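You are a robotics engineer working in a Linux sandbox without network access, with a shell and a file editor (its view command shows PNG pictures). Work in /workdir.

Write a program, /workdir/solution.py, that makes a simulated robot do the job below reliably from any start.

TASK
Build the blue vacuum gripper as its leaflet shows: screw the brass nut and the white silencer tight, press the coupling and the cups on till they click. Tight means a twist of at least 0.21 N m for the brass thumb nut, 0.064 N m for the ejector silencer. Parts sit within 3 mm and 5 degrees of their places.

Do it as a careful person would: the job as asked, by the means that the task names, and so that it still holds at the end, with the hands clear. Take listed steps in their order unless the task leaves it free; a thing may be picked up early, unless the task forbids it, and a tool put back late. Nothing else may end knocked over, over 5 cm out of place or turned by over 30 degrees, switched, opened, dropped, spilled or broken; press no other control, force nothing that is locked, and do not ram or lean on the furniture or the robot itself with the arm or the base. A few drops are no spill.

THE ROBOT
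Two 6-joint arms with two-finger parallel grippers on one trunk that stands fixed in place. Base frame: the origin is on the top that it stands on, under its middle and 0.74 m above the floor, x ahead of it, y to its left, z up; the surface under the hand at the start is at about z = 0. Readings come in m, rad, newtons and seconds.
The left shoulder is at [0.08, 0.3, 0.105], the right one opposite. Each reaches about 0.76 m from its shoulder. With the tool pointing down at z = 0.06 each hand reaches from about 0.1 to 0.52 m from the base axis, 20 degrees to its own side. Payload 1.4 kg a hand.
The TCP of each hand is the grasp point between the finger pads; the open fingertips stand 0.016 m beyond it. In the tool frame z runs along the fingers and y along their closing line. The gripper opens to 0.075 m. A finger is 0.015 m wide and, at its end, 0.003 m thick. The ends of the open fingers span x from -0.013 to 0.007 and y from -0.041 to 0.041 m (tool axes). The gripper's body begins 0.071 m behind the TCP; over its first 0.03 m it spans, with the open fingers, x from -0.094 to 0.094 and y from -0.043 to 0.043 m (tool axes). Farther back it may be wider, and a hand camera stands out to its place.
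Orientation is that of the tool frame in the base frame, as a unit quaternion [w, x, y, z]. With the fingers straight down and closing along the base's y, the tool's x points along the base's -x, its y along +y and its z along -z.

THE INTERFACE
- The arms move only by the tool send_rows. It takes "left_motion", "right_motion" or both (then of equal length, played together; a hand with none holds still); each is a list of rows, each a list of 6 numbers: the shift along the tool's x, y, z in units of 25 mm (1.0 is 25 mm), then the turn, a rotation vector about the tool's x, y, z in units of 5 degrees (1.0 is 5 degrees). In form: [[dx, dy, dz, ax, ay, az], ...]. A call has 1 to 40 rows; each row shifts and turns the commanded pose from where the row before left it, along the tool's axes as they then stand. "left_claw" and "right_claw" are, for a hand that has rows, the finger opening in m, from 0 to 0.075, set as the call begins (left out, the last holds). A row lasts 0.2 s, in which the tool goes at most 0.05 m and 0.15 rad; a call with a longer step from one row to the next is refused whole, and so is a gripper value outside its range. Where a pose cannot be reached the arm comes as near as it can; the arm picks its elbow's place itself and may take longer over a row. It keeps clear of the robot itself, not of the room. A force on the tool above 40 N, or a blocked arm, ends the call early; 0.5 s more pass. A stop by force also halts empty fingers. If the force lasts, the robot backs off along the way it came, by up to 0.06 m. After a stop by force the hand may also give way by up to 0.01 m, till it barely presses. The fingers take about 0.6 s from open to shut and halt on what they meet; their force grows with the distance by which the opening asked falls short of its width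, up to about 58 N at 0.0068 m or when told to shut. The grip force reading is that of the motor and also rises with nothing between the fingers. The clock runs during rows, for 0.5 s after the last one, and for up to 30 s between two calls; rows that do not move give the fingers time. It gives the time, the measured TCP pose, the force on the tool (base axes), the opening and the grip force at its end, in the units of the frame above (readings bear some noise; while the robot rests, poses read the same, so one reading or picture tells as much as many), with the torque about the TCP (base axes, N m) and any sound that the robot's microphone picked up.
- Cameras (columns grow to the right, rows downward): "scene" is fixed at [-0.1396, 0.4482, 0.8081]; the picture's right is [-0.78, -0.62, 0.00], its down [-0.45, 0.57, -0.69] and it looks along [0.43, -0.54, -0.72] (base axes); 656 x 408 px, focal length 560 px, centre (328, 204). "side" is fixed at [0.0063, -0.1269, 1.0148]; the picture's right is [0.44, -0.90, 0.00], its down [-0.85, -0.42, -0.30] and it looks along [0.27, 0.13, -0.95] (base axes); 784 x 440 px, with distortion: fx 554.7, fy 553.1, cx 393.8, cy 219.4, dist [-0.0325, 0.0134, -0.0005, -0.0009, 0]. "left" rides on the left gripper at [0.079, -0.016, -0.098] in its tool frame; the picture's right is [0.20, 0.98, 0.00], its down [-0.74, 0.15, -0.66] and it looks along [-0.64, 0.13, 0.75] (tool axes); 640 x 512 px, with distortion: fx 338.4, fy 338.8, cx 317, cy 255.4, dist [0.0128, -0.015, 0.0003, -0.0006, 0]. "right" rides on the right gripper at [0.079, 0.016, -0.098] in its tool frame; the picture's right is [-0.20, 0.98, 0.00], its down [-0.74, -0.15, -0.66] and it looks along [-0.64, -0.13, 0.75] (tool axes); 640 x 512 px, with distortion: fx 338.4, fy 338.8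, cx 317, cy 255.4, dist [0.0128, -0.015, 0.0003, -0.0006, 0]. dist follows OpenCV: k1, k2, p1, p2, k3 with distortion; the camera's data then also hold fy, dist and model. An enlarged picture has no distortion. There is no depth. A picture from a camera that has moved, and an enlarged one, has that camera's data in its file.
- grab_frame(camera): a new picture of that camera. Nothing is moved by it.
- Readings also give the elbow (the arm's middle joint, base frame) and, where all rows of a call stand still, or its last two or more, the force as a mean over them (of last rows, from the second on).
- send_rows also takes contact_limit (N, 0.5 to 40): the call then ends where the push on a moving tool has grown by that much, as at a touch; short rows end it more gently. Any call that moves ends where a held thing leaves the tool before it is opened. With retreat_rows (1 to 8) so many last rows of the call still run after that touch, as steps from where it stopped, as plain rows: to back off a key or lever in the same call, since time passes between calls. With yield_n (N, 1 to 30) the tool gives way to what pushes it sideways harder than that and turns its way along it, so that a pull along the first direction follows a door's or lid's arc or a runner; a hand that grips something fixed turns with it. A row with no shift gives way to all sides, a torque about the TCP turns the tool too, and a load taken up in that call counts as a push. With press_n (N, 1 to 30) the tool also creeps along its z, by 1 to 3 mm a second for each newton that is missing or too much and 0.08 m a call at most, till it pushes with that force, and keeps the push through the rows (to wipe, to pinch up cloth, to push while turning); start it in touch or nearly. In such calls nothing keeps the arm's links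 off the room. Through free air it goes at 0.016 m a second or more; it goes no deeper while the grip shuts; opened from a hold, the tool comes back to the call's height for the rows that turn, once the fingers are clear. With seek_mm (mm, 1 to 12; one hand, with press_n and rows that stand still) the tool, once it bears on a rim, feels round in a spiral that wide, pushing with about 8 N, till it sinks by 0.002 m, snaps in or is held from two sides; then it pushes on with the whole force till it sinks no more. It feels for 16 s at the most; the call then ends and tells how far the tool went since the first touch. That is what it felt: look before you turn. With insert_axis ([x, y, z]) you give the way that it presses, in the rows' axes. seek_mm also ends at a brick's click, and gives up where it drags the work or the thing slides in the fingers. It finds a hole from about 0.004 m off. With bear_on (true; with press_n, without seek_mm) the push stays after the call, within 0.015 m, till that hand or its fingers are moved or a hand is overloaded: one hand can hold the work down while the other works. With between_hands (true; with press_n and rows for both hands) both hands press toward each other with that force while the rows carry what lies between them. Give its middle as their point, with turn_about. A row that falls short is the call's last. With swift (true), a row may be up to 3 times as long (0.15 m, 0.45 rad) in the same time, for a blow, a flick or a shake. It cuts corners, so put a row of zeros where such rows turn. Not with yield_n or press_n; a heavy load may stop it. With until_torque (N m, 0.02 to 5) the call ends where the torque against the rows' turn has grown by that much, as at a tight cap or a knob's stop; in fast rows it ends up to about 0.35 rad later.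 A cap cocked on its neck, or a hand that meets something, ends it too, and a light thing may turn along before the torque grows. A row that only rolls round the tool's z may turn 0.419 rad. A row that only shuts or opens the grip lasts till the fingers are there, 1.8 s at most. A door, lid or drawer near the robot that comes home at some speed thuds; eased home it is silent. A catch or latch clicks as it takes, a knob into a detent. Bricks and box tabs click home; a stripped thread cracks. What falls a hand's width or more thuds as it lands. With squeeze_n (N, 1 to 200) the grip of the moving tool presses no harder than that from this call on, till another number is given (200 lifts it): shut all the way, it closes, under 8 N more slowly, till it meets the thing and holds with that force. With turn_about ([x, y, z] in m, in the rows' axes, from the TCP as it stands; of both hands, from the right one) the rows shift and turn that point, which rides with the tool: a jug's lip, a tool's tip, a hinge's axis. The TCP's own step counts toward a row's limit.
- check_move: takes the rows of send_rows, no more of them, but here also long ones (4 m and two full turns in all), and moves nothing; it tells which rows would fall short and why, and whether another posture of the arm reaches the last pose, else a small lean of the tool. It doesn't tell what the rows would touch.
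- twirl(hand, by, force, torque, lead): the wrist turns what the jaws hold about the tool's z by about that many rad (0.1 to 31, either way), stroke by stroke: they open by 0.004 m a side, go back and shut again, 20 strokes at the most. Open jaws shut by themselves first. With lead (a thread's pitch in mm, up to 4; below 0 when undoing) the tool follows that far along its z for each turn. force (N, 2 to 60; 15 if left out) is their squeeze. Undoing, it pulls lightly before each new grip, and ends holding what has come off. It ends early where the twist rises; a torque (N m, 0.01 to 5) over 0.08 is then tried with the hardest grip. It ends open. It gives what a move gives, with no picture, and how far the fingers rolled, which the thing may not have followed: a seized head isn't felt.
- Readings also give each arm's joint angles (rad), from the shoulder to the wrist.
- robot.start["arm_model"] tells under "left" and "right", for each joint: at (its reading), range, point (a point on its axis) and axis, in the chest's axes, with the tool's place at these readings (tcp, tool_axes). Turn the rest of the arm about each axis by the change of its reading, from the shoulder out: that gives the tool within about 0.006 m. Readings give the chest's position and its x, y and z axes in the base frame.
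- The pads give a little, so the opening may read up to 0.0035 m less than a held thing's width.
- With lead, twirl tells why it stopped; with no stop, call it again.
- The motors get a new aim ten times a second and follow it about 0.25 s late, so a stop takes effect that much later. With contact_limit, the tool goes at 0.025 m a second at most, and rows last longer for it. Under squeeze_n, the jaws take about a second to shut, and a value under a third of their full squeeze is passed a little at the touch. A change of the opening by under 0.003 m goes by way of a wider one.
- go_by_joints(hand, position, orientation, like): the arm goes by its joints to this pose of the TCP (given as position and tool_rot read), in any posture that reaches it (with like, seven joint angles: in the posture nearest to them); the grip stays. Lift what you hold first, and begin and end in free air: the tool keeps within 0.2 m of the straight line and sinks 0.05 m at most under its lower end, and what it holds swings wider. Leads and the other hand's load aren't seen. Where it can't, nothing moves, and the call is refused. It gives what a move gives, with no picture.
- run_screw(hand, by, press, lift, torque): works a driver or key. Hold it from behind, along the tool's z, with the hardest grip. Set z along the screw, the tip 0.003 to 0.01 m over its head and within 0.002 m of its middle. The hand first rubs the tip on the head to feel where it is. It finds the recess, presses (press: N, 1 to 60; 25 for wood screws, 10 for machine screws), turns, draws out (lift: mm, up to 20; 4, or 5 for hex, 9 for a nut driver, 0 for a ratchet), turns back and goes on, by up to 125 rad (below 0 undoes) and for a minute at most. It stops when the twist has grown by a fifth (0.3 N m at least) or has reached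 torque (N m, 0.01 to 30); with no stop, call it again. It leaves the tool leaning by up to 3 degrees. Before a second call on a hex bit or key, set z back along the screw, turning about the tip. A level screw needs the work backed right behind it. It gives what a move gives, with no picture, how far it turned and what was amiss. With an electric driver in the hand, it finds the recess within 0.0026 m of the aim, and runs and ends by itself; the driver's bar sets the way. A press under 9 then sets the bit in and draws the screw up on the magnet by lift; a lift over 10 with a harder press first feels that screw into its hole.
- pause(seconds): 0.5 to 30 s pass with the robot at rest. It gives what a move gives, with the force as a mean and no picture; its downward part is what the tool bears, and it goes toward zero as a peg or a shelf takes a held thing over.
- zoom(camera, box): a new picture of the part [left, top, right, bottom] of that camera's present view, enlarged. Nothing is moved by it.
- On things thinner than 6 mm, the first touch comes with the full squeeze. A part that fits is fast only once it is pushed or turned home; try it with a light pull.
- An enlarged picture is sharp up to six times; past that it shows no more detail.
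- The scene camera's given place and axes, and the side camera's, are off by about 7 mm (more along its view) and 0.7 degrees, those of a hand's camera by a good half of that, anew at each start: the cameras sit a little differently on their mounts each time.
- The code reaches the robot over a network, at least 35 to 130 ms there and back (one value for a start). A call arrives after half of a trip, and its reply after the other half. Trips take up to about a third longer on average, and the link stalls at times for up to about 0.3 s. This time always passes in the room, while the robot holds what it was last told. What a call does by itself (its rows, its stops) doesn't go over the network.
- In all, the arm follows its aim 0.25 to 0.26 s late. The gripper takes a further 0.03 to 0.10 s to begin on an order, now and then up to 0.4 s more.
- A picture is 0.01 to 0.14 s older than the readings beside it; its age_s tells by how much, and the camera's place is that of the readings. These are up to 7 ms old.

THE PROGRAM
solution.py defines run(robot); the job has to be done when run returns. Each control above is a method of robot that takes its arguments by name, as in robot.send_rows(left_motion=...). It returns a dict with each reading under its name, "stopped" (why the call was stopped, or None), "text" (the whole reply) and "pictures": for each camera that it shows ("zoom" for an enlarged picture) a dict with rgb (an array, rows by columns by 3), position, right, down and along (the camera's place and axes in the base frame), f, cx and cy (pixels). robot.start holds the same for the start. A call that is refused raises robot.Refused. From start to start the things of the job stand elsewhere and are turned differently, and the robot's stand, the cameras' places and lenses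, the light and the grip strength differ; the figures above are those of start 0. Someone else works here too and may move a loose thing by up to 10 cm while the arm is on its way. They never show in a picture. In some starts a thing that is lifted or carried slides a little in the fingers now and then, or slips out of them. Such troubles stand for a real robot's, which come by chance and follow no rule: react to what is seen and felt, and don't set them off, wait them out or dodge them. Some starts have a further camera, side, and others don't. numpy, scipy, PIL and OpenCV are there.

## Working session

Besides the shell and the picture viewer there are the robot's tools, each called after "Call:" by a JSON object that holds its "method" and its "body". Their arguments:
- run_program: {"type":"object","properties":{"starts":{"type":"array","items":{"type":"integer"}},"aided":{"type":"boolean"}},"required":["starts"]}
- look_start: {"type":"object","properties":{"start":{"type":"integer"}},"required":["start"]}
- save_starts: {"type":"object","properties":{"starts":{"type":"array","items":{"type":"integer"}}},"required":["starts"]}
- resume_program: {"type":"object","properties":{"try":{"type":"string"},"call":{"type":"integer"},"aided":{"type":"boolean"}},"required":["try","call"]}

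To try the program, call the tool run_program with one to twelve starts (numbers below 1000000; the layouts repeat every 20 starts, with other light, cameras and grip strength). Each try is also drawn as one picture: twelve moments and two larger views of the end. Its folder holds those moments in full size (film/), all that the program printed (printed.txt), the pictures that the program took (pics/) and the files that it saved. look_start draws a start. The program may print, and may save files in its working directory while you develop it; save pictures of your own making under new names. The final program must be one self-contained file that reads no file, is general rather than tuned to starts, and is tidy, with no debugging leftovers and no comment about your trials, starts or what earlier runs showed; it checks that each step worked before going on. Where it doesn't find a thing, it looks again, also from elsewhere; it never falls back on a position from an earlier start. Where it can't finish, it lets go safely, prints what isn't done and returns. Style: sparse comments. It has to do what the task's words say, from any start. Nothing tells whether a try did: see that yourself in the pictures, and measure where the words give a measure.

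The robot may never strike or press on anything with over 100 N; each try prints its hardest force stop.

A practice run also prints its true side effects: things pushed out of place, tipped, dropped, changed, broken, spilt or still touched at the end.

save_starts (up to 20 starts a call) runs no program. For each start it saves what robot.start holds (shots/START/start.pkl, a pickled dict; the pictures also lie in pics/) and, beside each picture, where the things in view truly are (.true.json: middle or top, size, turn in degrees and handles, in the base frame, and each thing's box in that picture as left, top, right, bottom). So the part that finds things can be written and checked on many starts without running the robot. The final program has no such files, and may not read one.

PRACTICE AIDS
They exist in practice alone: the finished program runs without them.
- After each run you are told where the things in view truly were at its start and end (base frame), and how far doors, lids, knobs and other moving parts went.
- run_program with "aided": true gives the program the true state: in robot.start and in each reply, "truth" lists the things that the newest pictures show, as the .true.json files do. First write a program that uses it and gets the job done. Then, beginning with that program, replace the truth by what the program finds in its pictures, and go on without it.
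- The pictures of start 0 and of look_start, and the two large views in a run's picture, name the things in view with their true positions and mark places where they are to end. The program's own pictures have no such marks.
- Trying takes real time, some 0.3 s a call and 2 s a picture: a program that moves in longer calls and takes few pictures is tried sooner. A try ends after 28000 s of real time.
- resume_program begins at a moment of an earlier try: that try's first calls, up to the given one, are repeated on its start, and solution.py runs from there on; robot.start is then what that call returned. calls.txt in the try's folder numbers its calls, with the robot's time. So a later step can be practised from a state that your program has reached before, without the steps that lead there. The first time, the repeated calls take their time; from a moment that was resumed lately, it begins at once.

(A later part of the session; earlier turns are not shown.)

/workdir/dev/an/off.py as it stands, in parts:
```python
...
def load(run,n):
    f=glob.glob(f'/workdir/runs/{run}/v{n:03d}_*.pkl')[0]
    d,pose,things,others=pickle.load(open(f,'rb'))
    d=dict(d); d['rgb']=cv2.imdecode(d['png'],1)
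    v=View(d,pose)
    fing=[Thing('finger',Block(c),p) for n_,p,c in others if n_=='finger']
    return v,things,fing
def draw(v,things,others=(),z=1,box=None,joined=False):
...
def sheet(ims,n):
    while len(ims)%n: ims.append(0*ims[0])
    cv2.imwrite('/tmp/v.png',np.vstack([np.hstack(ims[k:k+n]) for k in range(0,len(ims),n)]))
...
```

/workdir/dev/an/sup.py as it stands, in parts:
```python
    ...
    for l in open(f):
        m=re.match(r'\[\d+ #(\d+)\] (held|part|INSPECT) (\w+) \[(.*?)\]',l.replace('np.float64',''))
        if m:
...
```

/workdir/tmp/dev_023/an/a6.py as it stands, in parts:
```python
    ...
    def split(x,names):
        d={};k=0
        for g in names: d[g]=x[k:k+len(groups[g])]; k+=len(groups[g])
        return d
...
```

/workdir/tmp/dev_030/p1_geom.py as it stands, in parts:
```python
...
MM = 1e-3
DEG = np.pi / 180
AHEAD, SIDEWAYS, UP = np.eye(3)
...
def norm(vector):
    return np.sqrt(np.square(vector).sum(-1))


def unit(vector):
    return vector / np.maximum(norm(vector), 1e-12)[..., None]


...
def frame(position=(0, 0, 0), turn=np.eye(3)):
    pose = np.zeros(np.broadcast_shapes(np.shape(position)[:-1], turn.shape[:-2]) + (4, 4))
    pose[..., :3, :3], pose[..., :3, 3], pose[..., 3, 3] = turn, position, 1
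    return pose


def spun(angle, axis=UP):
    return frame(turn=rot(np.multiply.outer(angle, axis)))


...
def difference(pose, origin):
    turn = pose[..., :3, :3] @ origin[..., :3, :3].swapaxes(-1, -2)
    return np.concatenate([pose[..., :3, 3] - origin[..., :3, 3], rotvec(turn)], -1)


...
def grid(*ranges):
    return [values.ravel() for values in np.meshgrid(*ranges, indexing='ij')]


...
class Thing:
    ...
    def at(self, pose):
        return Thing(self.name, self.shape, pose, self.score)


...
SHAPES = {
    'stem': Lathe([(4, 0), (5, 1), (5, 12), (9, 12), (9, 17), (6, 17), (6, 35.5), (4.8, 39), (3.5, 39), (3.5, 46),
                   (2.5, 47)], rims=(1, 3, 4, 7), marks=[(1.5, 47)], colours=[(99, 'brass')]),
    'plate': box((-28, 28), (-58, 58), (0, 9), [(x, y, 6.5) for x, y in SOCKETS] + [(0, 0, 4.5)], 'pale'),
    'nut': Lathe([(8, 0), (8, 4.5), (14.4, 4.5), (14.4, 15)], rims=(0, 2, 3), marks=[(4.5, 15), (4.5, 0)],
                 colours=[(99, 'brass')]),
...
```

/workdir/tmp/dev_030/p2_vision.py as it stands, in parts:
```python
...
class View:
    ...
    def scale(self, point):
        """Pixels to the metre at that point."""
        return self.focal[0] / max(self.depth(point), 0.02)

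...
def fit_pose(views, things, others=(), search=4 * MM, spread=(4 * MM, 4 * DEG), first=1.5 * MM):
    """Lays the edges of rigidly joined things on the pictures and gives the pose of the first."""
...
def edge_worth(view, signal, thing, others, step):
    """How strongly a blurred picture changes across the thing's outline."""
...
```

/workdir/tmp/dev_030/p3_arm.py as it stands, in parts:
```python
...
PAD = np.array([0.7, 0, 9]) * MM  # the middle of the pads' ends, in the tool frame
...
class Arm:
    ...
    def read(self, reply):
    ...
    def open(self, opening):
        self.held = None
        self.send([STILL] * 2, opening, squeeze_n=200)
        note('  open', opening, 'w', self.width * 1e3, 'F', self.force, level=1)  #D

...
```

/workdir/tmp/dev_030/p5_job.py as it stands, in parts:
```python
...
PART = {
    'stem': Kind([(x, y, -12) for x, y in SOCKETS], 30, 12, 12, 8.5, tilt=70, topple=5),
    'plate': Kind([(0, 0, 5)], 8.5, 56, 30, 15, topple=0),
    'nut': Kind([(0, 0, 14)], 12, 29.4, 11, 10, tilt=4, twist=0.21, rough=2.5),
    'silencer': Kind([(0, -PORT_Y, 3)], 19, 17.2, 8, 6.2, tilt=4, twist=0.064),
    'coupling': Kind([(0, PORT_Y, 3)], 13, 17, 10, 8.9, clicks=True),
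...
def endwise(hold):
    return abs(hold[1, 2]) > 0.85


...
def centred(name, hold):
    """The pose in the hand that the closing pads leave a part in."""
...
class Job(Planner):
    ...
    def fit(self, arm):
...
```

View /tmp/v.png

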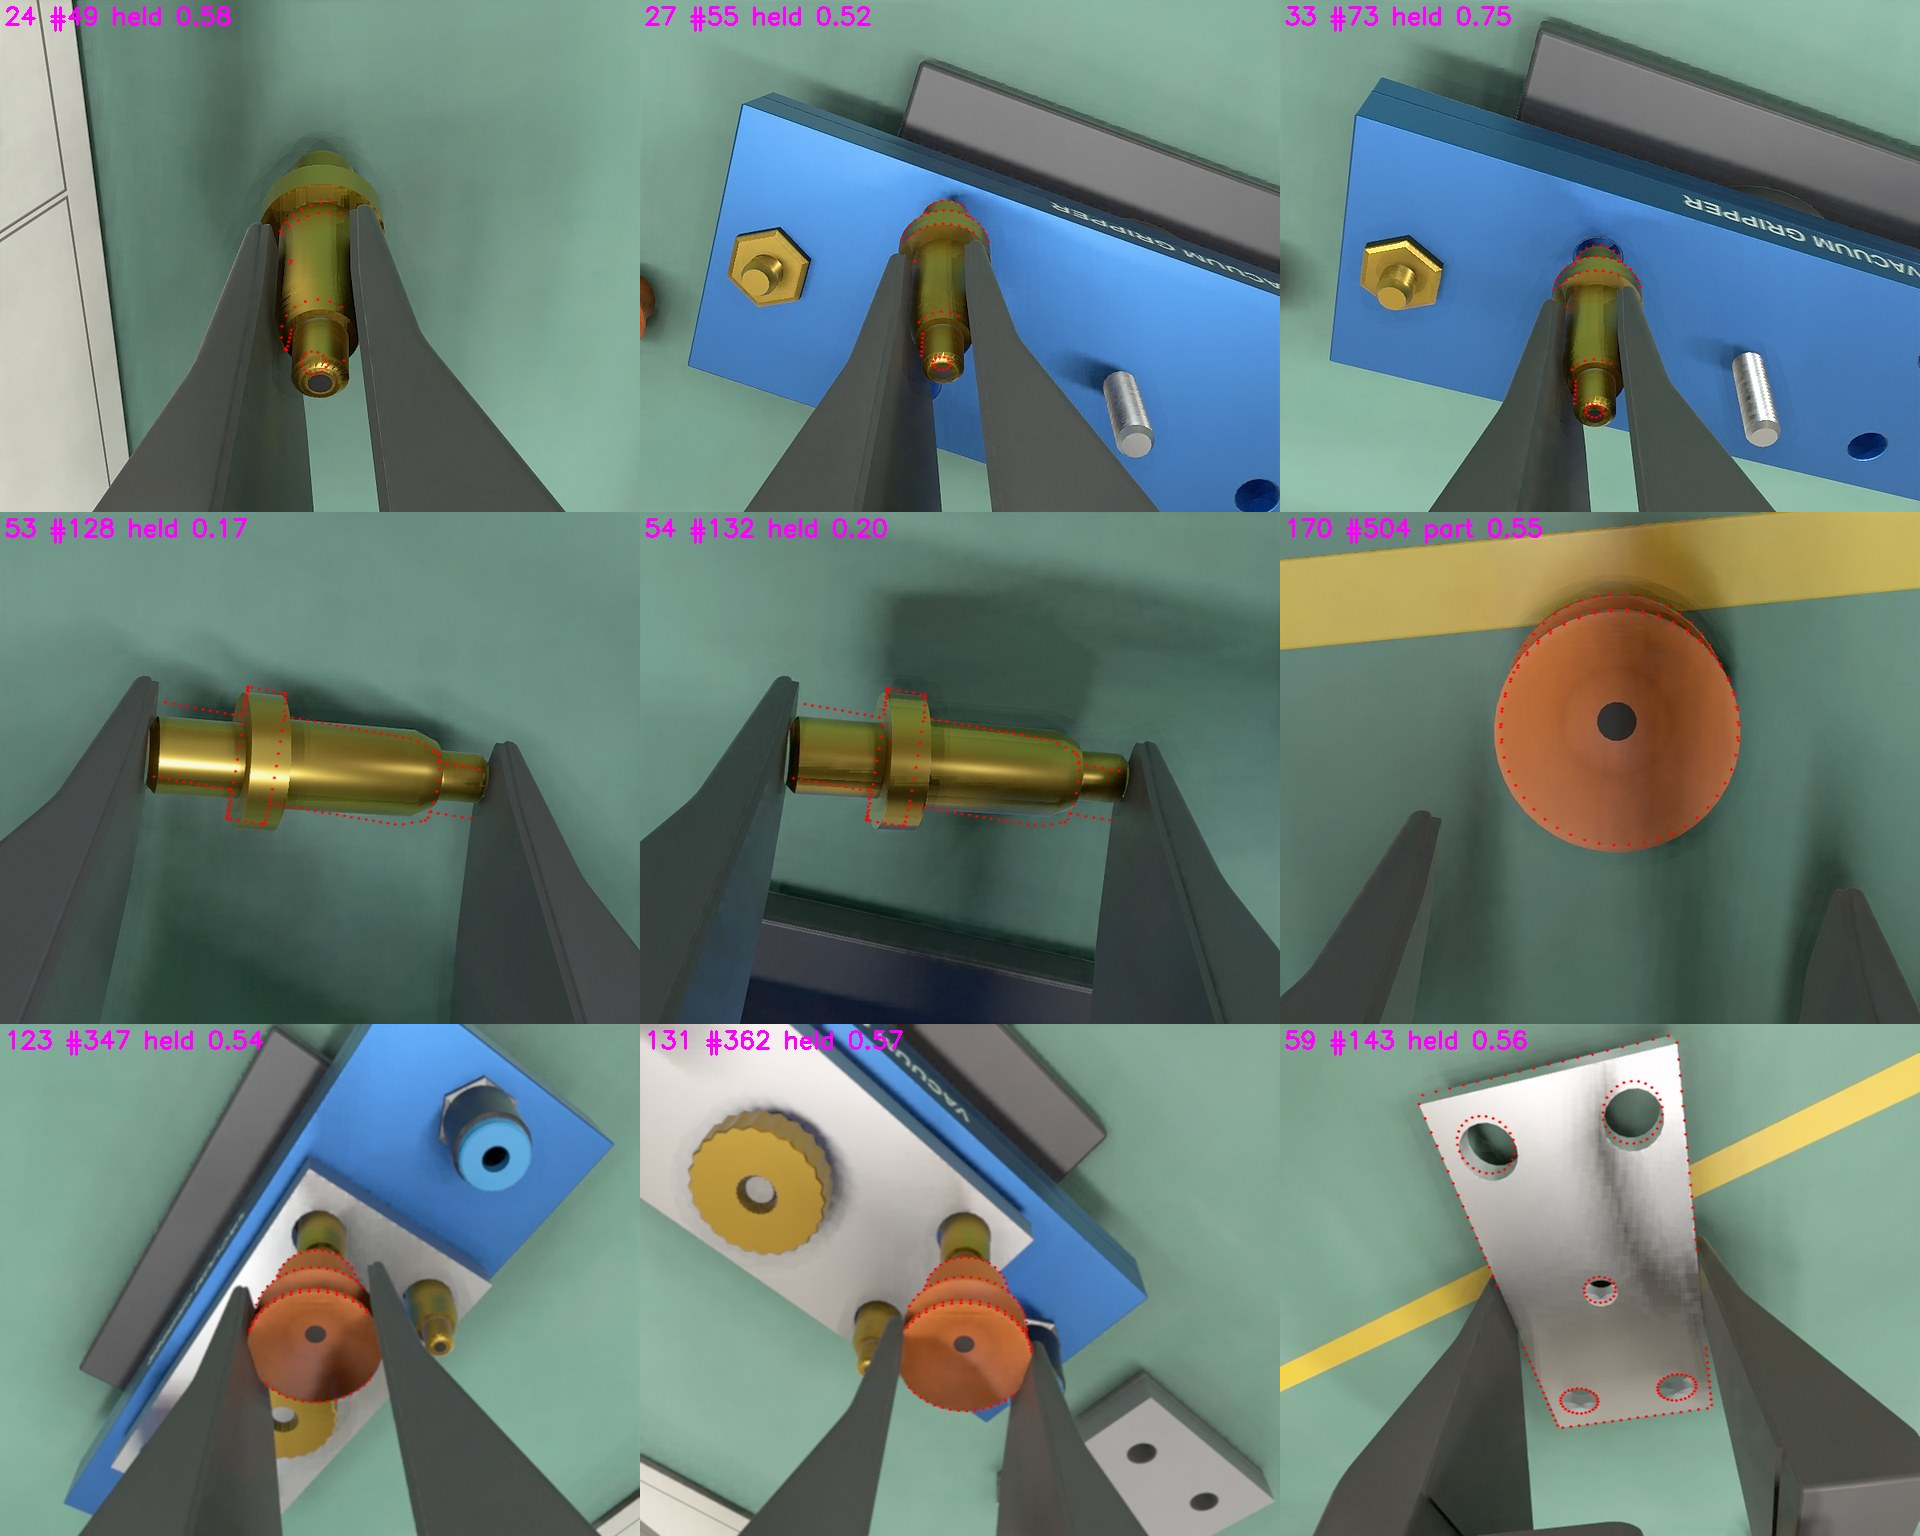

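```bash
cd /workdir && grep -E "seat|held stem" runs/030_start128/log.txt | sed 's/np.float64//g; s/  */ /g' | cut -c1-170 | head -30; cat > /tmp/t1.py <<'E'
exec(open('/workdir/dev/an/off.py').read())
ims=[]
for n in (24,25,27,33):
    try: v,th,fing=load('030_start128',n)
    except Exception as e: print(e); continue
    kind=PART['stem']; held=Thing('stem',SHAPES['stem'],kind.hold)
    spread = (1.5 * MM, 0.15 * MM + kind.wobble * kind.grip, 1.5 * MM, kind.wobble, 3 * DEG, kind.wobble)
    res=[]
    for x,z,t in zip(*grid(np.arange(-6,7,2)*MM,np.arange(-6,9,2)*MM,np.arange(-16,17,8)*DEG)):
        g=held.at(frame(PAD + [x, 0, z]) @ spun(t, SIDEWAYS) @ frame(-PAD) @ held.pose)
        f=fit_pose([v],[g],fing,0,spread,2.5*MM); f=fit_pose([v],[g.at(f.pose)],fing,0,spread,1.2*MM)
        res.append((f.support,f.count,f.pose))
    res.sort(key=lambda r:-r[0])
    print(n)
    for r in res[:6]: print(round(r[0],2),r[1],r[2][:3,3]*1e3,r[2][:2,2]*1e3)
    ims+= [draw(v,[held],fing,1,500),draw(v,[held.at(res[0][2])],fing,1,500)]
sheet(ims,4)
E
python /tmp/t1.py
```

```text
[8 #7] seat right [ 0.1 3.5 3.9 0.9 2.9 -1.3] 0.868
[38 #24] seat left [-7.4 -0.3 4.4 -4.9 -0.5 4.2] 0.884
[88 #49] held stem [(0.2), (0.41), (0.36), (0.58), (0.4)] 26 [-12.2 -0. 37.7]mm [ -11.9 -0. -1.4 -1.5 -284.8 -0.2] axis [282.3 -1.5]
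[98 #53] held stem [(0.4), (0.26), (0.25), (0.36), (0.28)] 17 [-12.4 0. 37.7]mm [-0.2 0.1 -0. 0.9 4.9 0.3] axis [277.6 -0.6]
[103 #55] held stem [(0.37), (0.52), (0.25), (0.26), (0.37)] 32 [-4.5 -0.6 43.3]mm [ 7.8 -0.5 5.6 -1.5 270.5 -0.2] axis [15.7 -3.1]
[116 #61] held stem [(0.62)] 37 [-4.2 -0.6 43.2]mm [ 0.2 -0. -0.1 -0.5 12.2 -0. ] axis [ 3.5 -3.5]
[126 #67] held stem [(0.72)] 44 [-3.8 -0.6 42.9]mm [ 0.4 0. -0.3 -0.5 12.9 0. ] axis [-9.4 -4. ]
[136 #73] held stem [(0.75)] 46 [-3.6 -0.6 42.7]mm [ 0.15 0.02 -0.24 0.37 -1.44 -0. ] axis [-8. -3.7]
[149 #81] held stem [(0.56)] 34 [-3.6 -0.6 42.5]mm [ 0.01 -0. -0.12 -0.01 -0.4 0. ] axis [-7.6 -3.7]
[172 #94] held stem [(0.85)] 67 [ 1.8 -0.2 38.2]mm [ 0.3 -0.2 -0.2 3.3 2.5 -0. ] axis [-4.9 3.3]
[177 #97] held stem [(0.87)] 65 [ 1.9 -0.1 38. ]mm [ 0.1 0. -0.2 0.6 -4.5 -0. ] axis [-0.4 3.8]
[179 #99] held stem [(0.79)] 59 [ 2. -0.2 38. ]mm [ 0.1 -0. -0. 0.5 2.6 -0. ] axis [-3. 4.4]
[207 #116] held stem [(0.8)] 57 [ 0.2 -0.2 39.1]mm [-0.4 -0.2 -0.2 1.6 5.8 -0. ] axis [-8.4 1.6]
[213 #120] held stem [(0.89)] 64 [ 0.2 -0.2 38.9]mm [ 0. -0. -0.2 1. -5.6 -0. ] axis [-2.8 2.6]
[216 #122] held stem [(0.88)] 64 [ 0.3 -0.3 38.9]mm [ 0.1 -0.1 0. 0.7 4.1 -0. ] axis [-7. 3.3]
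[243 #138] held stem [(0.9)] 61 [-0. -0.2 37.6]mm [-0.9 -0.2 -0.2 4.5 -1.1 0. ] axis [2.8 4.5]
[250 #142] held stem [(0.85)] 58 [ 0. -0.2 37.5]mm [ 0.1 -0. -0.1 1.1 -1.7 0. ] axis [4.5 5.5]
[252 #144] held stem [(0.85)] 58 [ 0. -0.2 37.4]mm [ 0. 0.02 -0.04 -0.45 -1.37 -0. ] axis [5.8 5.1]
[283 #162] held stem [(0.77)] 74 [14.1 -0. 33.2]mm [-0.2 -0. 0.2 -0.9 -7.7 0.5] axis [-491.3 -1. ]
[290 #166] held stem [(0.74)] 72 [14.2 -0.1 33.2]mm [ 0.1 -0.1 -0. -0.2 5.9 0.1] axis [-496.5 -1.2]
[293 #168] held stem [(0.74)] 72 [14.3 -0.1 33.2]mm [ 0.1 0. 0. 0.8 3.7 -0.4] axis [-499.7 -0.4]
24
0.87 55 [-1.2 -0.1 37.8] [11.3  8. ]
0.86 54 [-1.6 -0.2 38.8] [-0.   5.5]
0.79 50 [-1.9 -0.3 39.9] [-15.3   2.7]
0.74 48 [-0.2  0.3 35.8] [24.1  6.8]
0.72 47 [-0.8  0.1 37. ] [15.2  7.9]
0.7 43 [-3.6 -0.5 42.1] [-0.3 -0.1]
25
0.89 56 [-1.2 -0.1 37.7] [12.7  6.9]
0.89 55 [-1.6 -0.2 38.7] [3.  4.7]
0.85 52 [-1.8 -0.3 39.2] [-1.7  3.7]
0.79 50 [-2.3 -0.4 40.4] [-13.4   0.1]
0.78 50 [-0.9  0.1 37.2] [15.6  5.8]
0.57 36 [-3.3 -0.5 42. ] [-8.7 -3.2]
27
0.9 56 [-1.6 -0.2 38.6] [5.5 5.1]
0.86 55 [-1.7 -0.2 39. ] [1.5 4.4]
0.86 54 [-1.2 -0.1 37.8] [11.7  6.4]
0.79 50 [-1.   0.  37.3] [15.   6.2]
0.73 44 [-2.7 -0.4 40.6] [6.9 1.6]
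0.62 38 [-3.3 -0.5 41.9] [-5.9 -2.6]
33
0.94 60 [-1.4 -0.1 38.6] [0.8 2.5]
0.86 54 [-1.1 -0.  37.8] [7.4 4.5]
0.85 55 [-0.9  0.1 37.5] [10.3  5.3]
0.82 50 [-2.7 -0.4 40.8] [5.6 0.9]
0.82 50 [-3.2 -0.4 41.7] [-1.3 -2.4]
0.66 43 [-0.2  0.3 35.9] [20.5  5.1]
```

View /tmp/v.png

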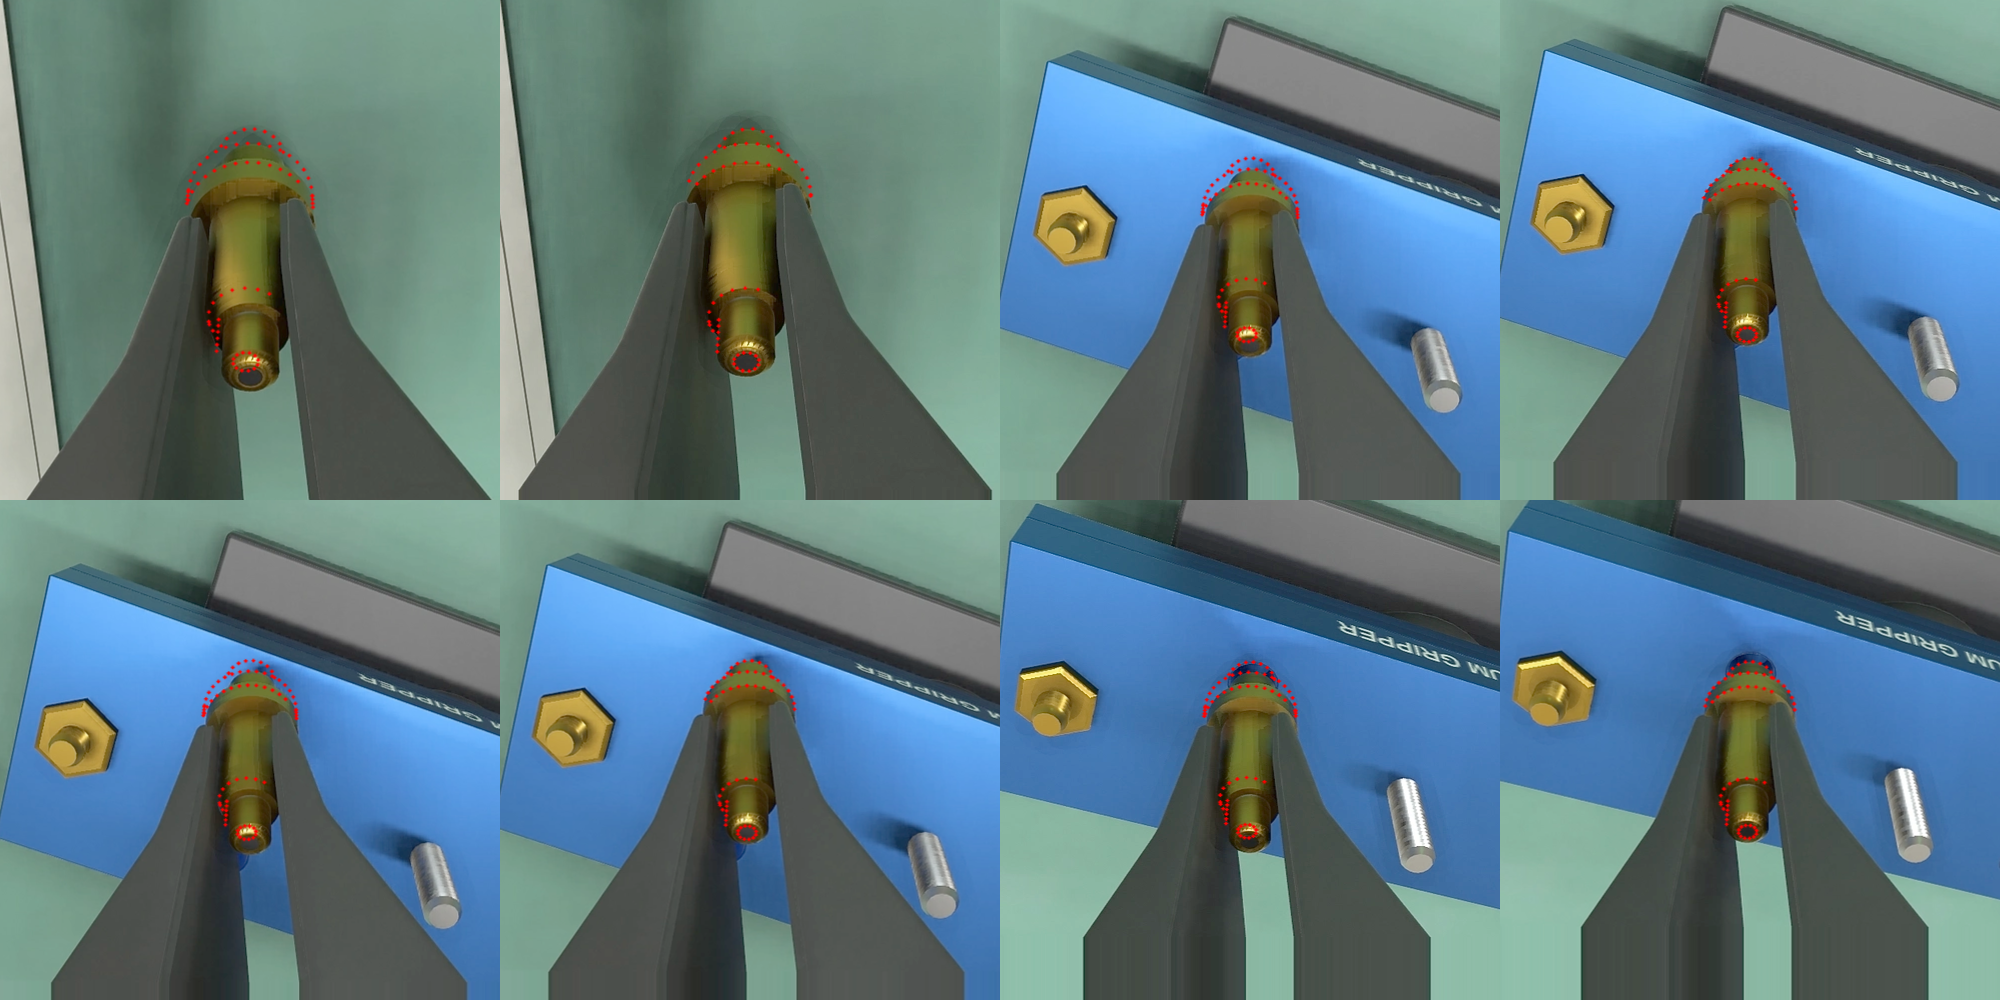

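```bash
cd /workdir && cat > dev/an/heldtest.py <<'E'
exec(open('/workdir/dev/an/off.py').read())
import time,collections
def old(view,held,fingers):
    kind=PART[held.name]
    rough = max(kind.rough, 1.2 * MM)
    spread = (1.5 * MM, 0.15 * MM + kind.wobble * kind.grip, 1.5 * MM, kind.wobble, 3 * DEG, kind.wobble)
    fits = [fit_pose([view], [held], fingers, 0, spread, rough)]
    if fits[0].support < 0.55:
        step = 0.8 * MM * view.scale(held.middle)
        signal = cv2.GaussianBlur(view.signal, (0, 0), 0.6 * step)
        slides = zip(*grid(np.arange(-4, 5, 2) * MM, np.arange(-4, 11, 2) * MM, np.arange(-24, 25, 8) * DEG))
        guesses = [held.at(frame(PAD + [x, 0, z]) @ spun(turn, SIDEWAYS) @ frame(-PAD) @ held.pose) for x, z, turn in slides]
        for guess in sorted(guesses, key=lambda guess: -edge_worth(view, signal, guess, fingers, step))[:4]:
            guess = guess.at(fit_pose([view], [guess], fingers, 0, spread, 2.5 * MM).pose)
            fits.append(fit_pose([view], [guess], fingers, 0, spread, rough))
    return max(fits, key=lambda fit: fit.support + 0.1 * (fit is fits[0]))
exec(open('/tmp/newheld.py').read())
rng=np.random.default_rng(int(sys.argv[3]) if len(sys.argv)>3 else 0)
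files=sorted(glob.glob('/workdir/runs/0[23][08]_*/v*_held.pkl'))
byk=collections.defaultdict(list)
for f in files: byk[pickle.load(open(f,'rb'))[2][0][0]].append(f)
N=int(sys.argv[1])
for name,fs in byk.items():
    res=collections.defaultdict(list)
    for f in rng.permutation(fs)[:N]:
        run,n=f.split('/')[3],int(f.split('/')[4][1:4])
        v,th,fing=load(run,n); ref=Thing(name,SHAPES[name],th[0][1])
        if endwise(ref.pose): continue
        for lab,(s,a) in dict(small=(1.5,3),big=(5,14)).items():
            x,z,t=rng.uniform(-1,1,3)*[s*MM,s*MM,a*DEG]
            g=ref.at(centred(name,frame(PAD + [x, 0, z]) @ spun(t, SIDEWAYS) @ frame(-PAD) @ ref.pose))
            for fn in sys.argv[2].split(','):
                t0=time.process_time(); fit=globals()[fn](v,g,fing)
                res[lab,fn].append((norm((fit.pose-ref.pose)[:3,3])*1e3,time.process_time()-t0,f'{run[9:]}:{n}'))
    for k,r in res.items():
        e=np.array([x[0] for x in r]); print(name,k,len(e),'pct',np.percentile(e,[50,75,90,100]).round(1),'>2mm',(e>2).sum(),'t',round(np.mean([x[1] for x in r]),2),[x[2] for x in sorted(r)[::-1][:3] if x[0]>2],flush=True)
E
cat > /tmp/newheld.py <<'E'
def new(view,held,fingers):
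    kind=PART[held.name]
    rough = max(kind.rough, 1.2 * MM)
    spread = (1.5 * MM, 0.15 * MM + kind.wobble * kind.grip, 1.5 * MM, kind.wobble, 3 * DEG, kind.wobble)
    fits=[fit_pose([view], [held], fingers, 0, spread, rough)]
    away=unit((held.middle-view.eye)*[1,0,1])
    for turn,depth in product(np.array([0,6,-6,12,-12,18,-18,25,-25])*DEG, np.array([0,3,-3,6,-6])*MM):
        if max(f.support for f in fits)>0.8: break
        pose=frame(PAD+away*depth) @ spun(turn,SIDEWAYS) @ frame(-PAD) @ held.pose
        pose=centred(held.name,fit_pose([view],[held.at(pose)],fingers,7*MM,spread,2*MM).pose)
        fits.append(fit_pose([view], [held.at(pose)], fingers, 0, spread, rough))
    return max(fits,key=lambda f:f.support-norm(difference(f.pose,held.pose)*np.repeat([10,0.2],3)))
E
timeout 550 python dev/an/heldtest.py 14 old,new
```

```text
stem ('small', 'old') 14 pct [0.6 0.8 1.9 2.5] >2mm 2 t 0.71 ['38:50', '128:27']
stem ('small', 'new') 14 pct [0.6 0.8 4.6 5.5] >2mm 3 t 2.28 ['38:50', '128:27', '38:52']
stem ('big', 'old') 14 pct [1.4 2.3 4.2 9.4] >2mm 4 t 1.83 ['133:37', '128:27', '123:32']
stem ('big', 'new') 14 pct [0.6 0.8 6.1 8.8] >2mm 3 t 3.11 ['38:52', '38:50', '128:27']
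plate ('small', 'old') 14 pct [0.1 0.2 1.  1.5] >2mm 0 t 0.31 []
plate ('small', 'new') 14 pct [0.  0.1 0.8 1.3] >2mm 0 t 0.76 []
plate ('big', 'old') 14 pct [0.  0.  0.8 1.3] >2mm 0 t 1.88 []
plate ('big', 'new') 14 pct [0.  0.1 0.9 1.3] >2mm 0 t 1.57 []
nut ('small', 'old') 14 pct [0.3 0.6 0.7 0.9] >2mm 0 t 0.15 []
nut ('small', 'new') 14 pct [0.3 0.6 0.7 1.3] >2mm 0 t 1.97 []
nut ('big', 'old') 14 pct [0.3 0.5 1.1 4.8] >2mm 1 t 1.14 ['126:68']
nut ('big', 'new') 14 pct [0.5 0.8 1.  1.1] >2mm 0 t 1.71 []
silencer ('small', 'old') 14 pct [0.2 0.3 0.9 1.3] >2mm 0 t 0.04 []
silencer ('small', 'new') 14 pct [0.2 0.4 1.3 2.1] >2mm 1 t 1.29 ['57:86']
silencer ('big', 'old') 14 pct [ 0.6  1.4  5.  12.3] >2mm 3 t 1.85 ['110:87', '122:97', '129:102']
silencer ('big', 'new') 14 pct [0.2 0.8 2.  2.3] >2mm 2 t 1.64 ['57:86', '135:90']
coupling ('small', 'old') 12 pct [0.3 0.4 0.6 1.2] >2mm 0 t 0.49 []
coupling ('small', 'new') 12 pct [0.2 0.4 0.6 0.7] >2mm 0 t 0.43 []
coupling ('big', 'old') 12 pct [0.2 0.5 0.6 2.8] >2mm 1 t 1.71 ['127:111']
coupling ('big', 'new') 12 pct [0.2 0.3 0.4 1. ] >2mm 0 t 1.01 []
cup ('small', 'old') 14 pct [0.2 0.5 0.8 1.7] >2mm 0 t 0.3 []
cup ('small', 'new') 14 pct [0.1 0.2 0.4 0.6] >2mm 0 t 2.1 []
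cup ('big', 'old') 14 pct [ 0.2  0.5  0.6 11.9] >2mm 1 t 1.48 ['101:122']
cup ('big', 'new') 14 pct [0.2 0.2 0.3 0.3] >2mm 0 t 2.52 []
```

```bash
cd /workdir && cat > /tmp/t1.py <<'E'
exec(open('/workdir/dev/an/off.py').read())
exec(open('/tmp/newheld.py').read())
ims=[]
for run,n in (('028_start38',50),('028_start38',52),('028_start57',86),('030_start135',90)):
    v,th,fing=load(run,n); ref=Thing(th[0][0],SHAPES[th[0][0]],th[0][1])
    f=new(v,ref.at(frame([MM,0,MM])@ref.pose),fing)
    print(ref.pose[:3,3]*1e3,ref.pose[:2,2]*1e3,fit_pose([v],[ref],fing,0,(1e-5,1e-5),1.2*MM).support,'|',f.pose[:3,3]*1e3,f.pose[:2,2]*1e3,f.support,f.count)
    ims+= [draw(v,[ref],fing,1,480),draw(v,[ref.at(f.pose)],fing,1,480)]
sheet(ims,4)
E
python /tmp/t1.py
```

```text
[-5.4  0.2 37. ] [168.7   4.9] 0.6964285714285714 | [-3.1 -0.1 32.4] [193.8  -1.6] 0.6885245901639344 42
[-5.5  0.3 37. ] [171.8   5.6] 0.631578947368421 | [-4.1  0.1 34.4] [184.4  -1.5] 0.6896551724137931 40
[ 3.4  0.  27.2] [69.4  5.3] 0.6460176991150443 | [ 3.2 -0.2 29.2] [ 0.8 -1.8] 0.8351648351648352 76
[-1.4 -0.1 29.8] [ 1.  -8.2] 0.6883116883116883 | [-0.9 -0.  27.8] [52.  -1.8] 0.7875 63
```

View /tmp/v.png

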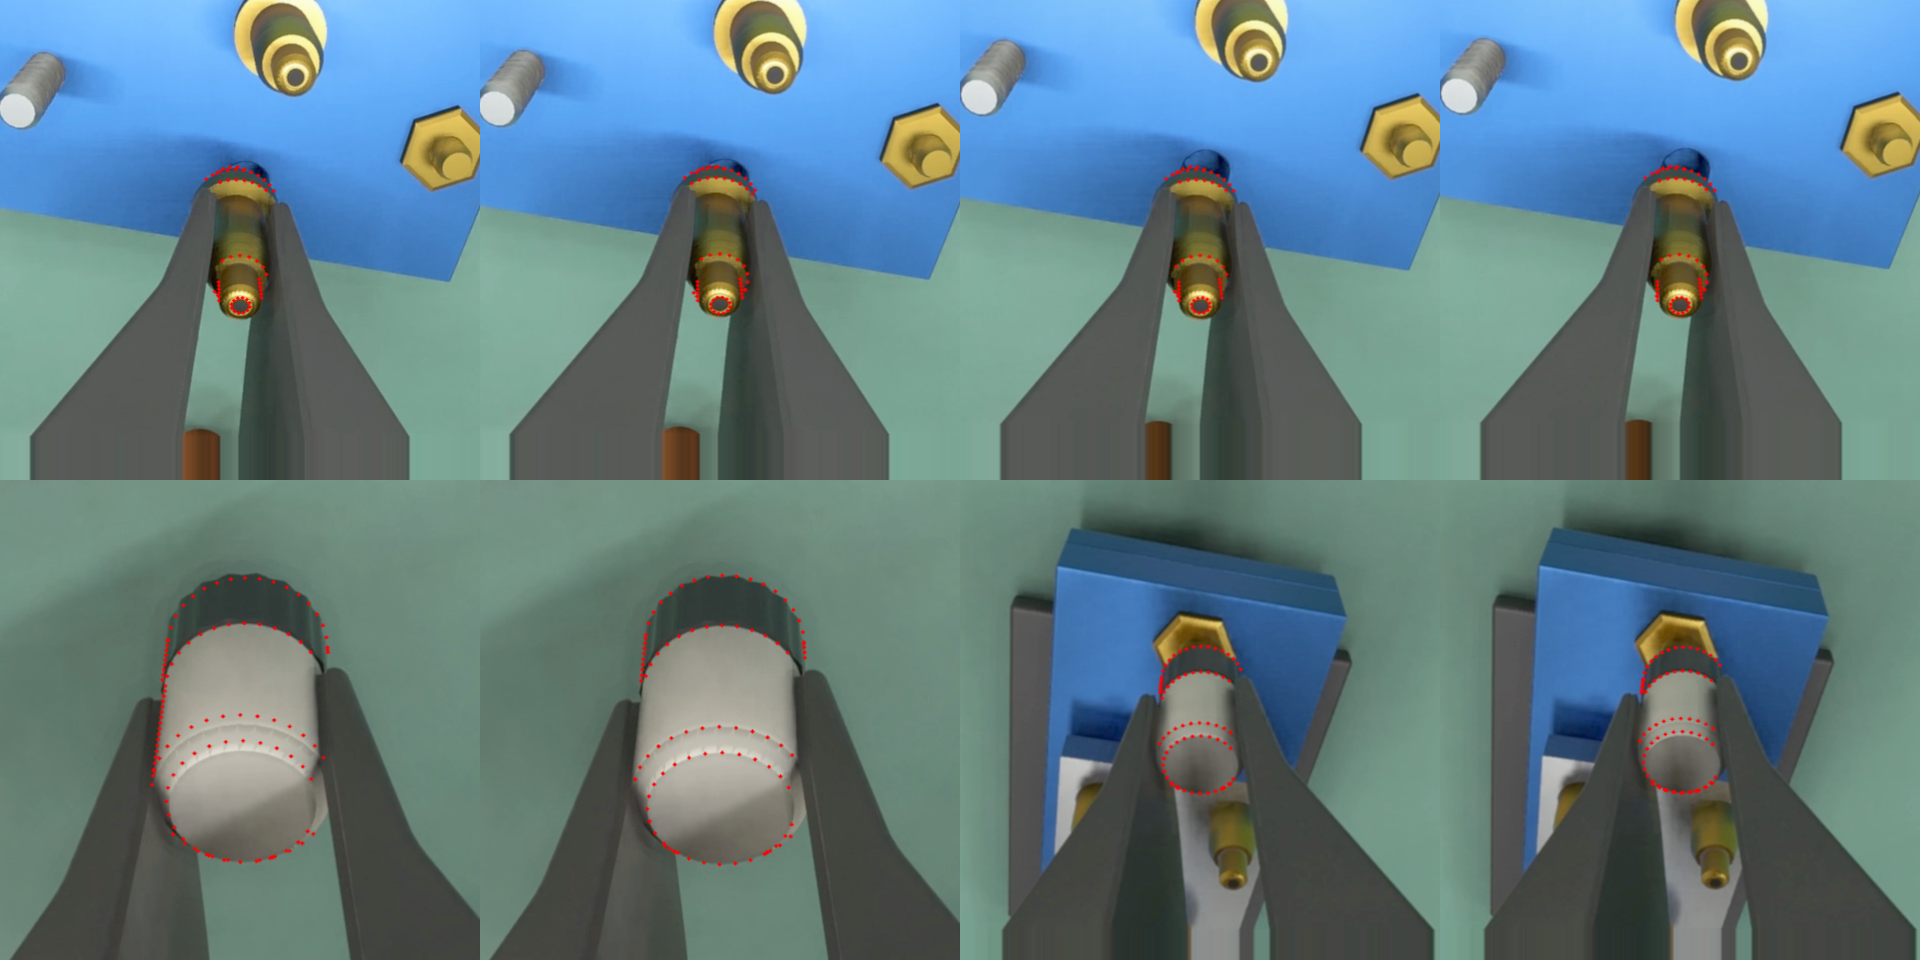

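```bash
cd /workdir && cat > /tmp/newheld.py <<'E'
def new(view,held,fingers):
    kind=PART[held.name]
    rough = max(kind.rough, 1.2 * MM)
    spread = (1.5 * MM, 0.15 * MM + kind.wobble * kind.grip, 1.5 * MM, kind.wobble, 3 * DEG, kind.wobble)
    def worth(fit):
        slide = np.square(difference(fit.pose, held.pose) / np.repeat([3 * MM, 3 * DEG], 3)).sum()
        return fit.support - 0.2 * slide / (1 + slide)
    fits=[fit_pose([view], [held], fingers, 0, spread, rough)]
    away=unit((held.middle-view.eye)*[1,0,1])
    for depth,turn in product(np.array([0,4,-4])*MM, np.array([0,6,-6,12,-12,18,-18,25,-25])*DEG):
        pose=frame(PAD+away*depth) @ spun(turn,SIDEWAYS) @ frame(-PAD) @ held.pose
        pose=centred(held.name,fit_pose([view],[held.at(pose)],fingers,8*MM,spread,2*MM).pose)
        fits.append(fit_pose([view], [held.at(pose)], fingers, 0, spread, rough))
        if max(map(worth,fits))>0.65: break
    return max(fits,key=worth)
E
timeout 570 python dev/an/heldtest.py 30 new 1
```

```text
stem ('small', 'new') 30 pct [0.6 1.1 2.2 4.3] >2mm 5 t 1.09 ['128:33', '37:50', '105:26']
stem ('big', 'new') 30 pct [0.5 1.1 2.3 5.5] >2mm 5 t 2.18 ['37:50', '128:33', '126:32']
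plate ('small', 'new') 30 pct [0.  0.1 1.2 1.5] >2mm 0 t 0.28 []
plate ('big', 'new') 30 pct [0.  0.1 1.2 1.5] >2mm 0 t 1.17 []
nut ('small', 'new') 30 pct [0.5 0.8 1.1 1.9] >2mm 0 t 0.69 []
nut ('big', 'new') 30 pct [0.8 1.7 2.6 4.5] >2mm 6 t 1.7 ['126:65', '129:73', '129:69']
silencer ('small', 'new') 30 pct [0.2 0.5 0.8 2.2] >2mm 1 t 0.33 ['57:86']
silencer ('big', 'new') 30 pct [0.3 0.8 1.5 2.2] >2mm 1 t 2.01 ['135:90']
coupling ('small', 'new') 30 pct [0.1 0.3 0.5 0.9] >2mm 0 t 0.23 []
coupling ('big', 'new') 30 pct [0.2 0.5 0.7 1.5] >2mm 0 t 0.8 []
cup ('small', 'new') 30 pct [0.1 0.2 0.3 1.3] >2mm 0 t 0.94 []
cup ('big', 'new') 30 pct [0.1 0.3 0.7 5.9] >2mm 1 t 1.98 ['38:150']
```

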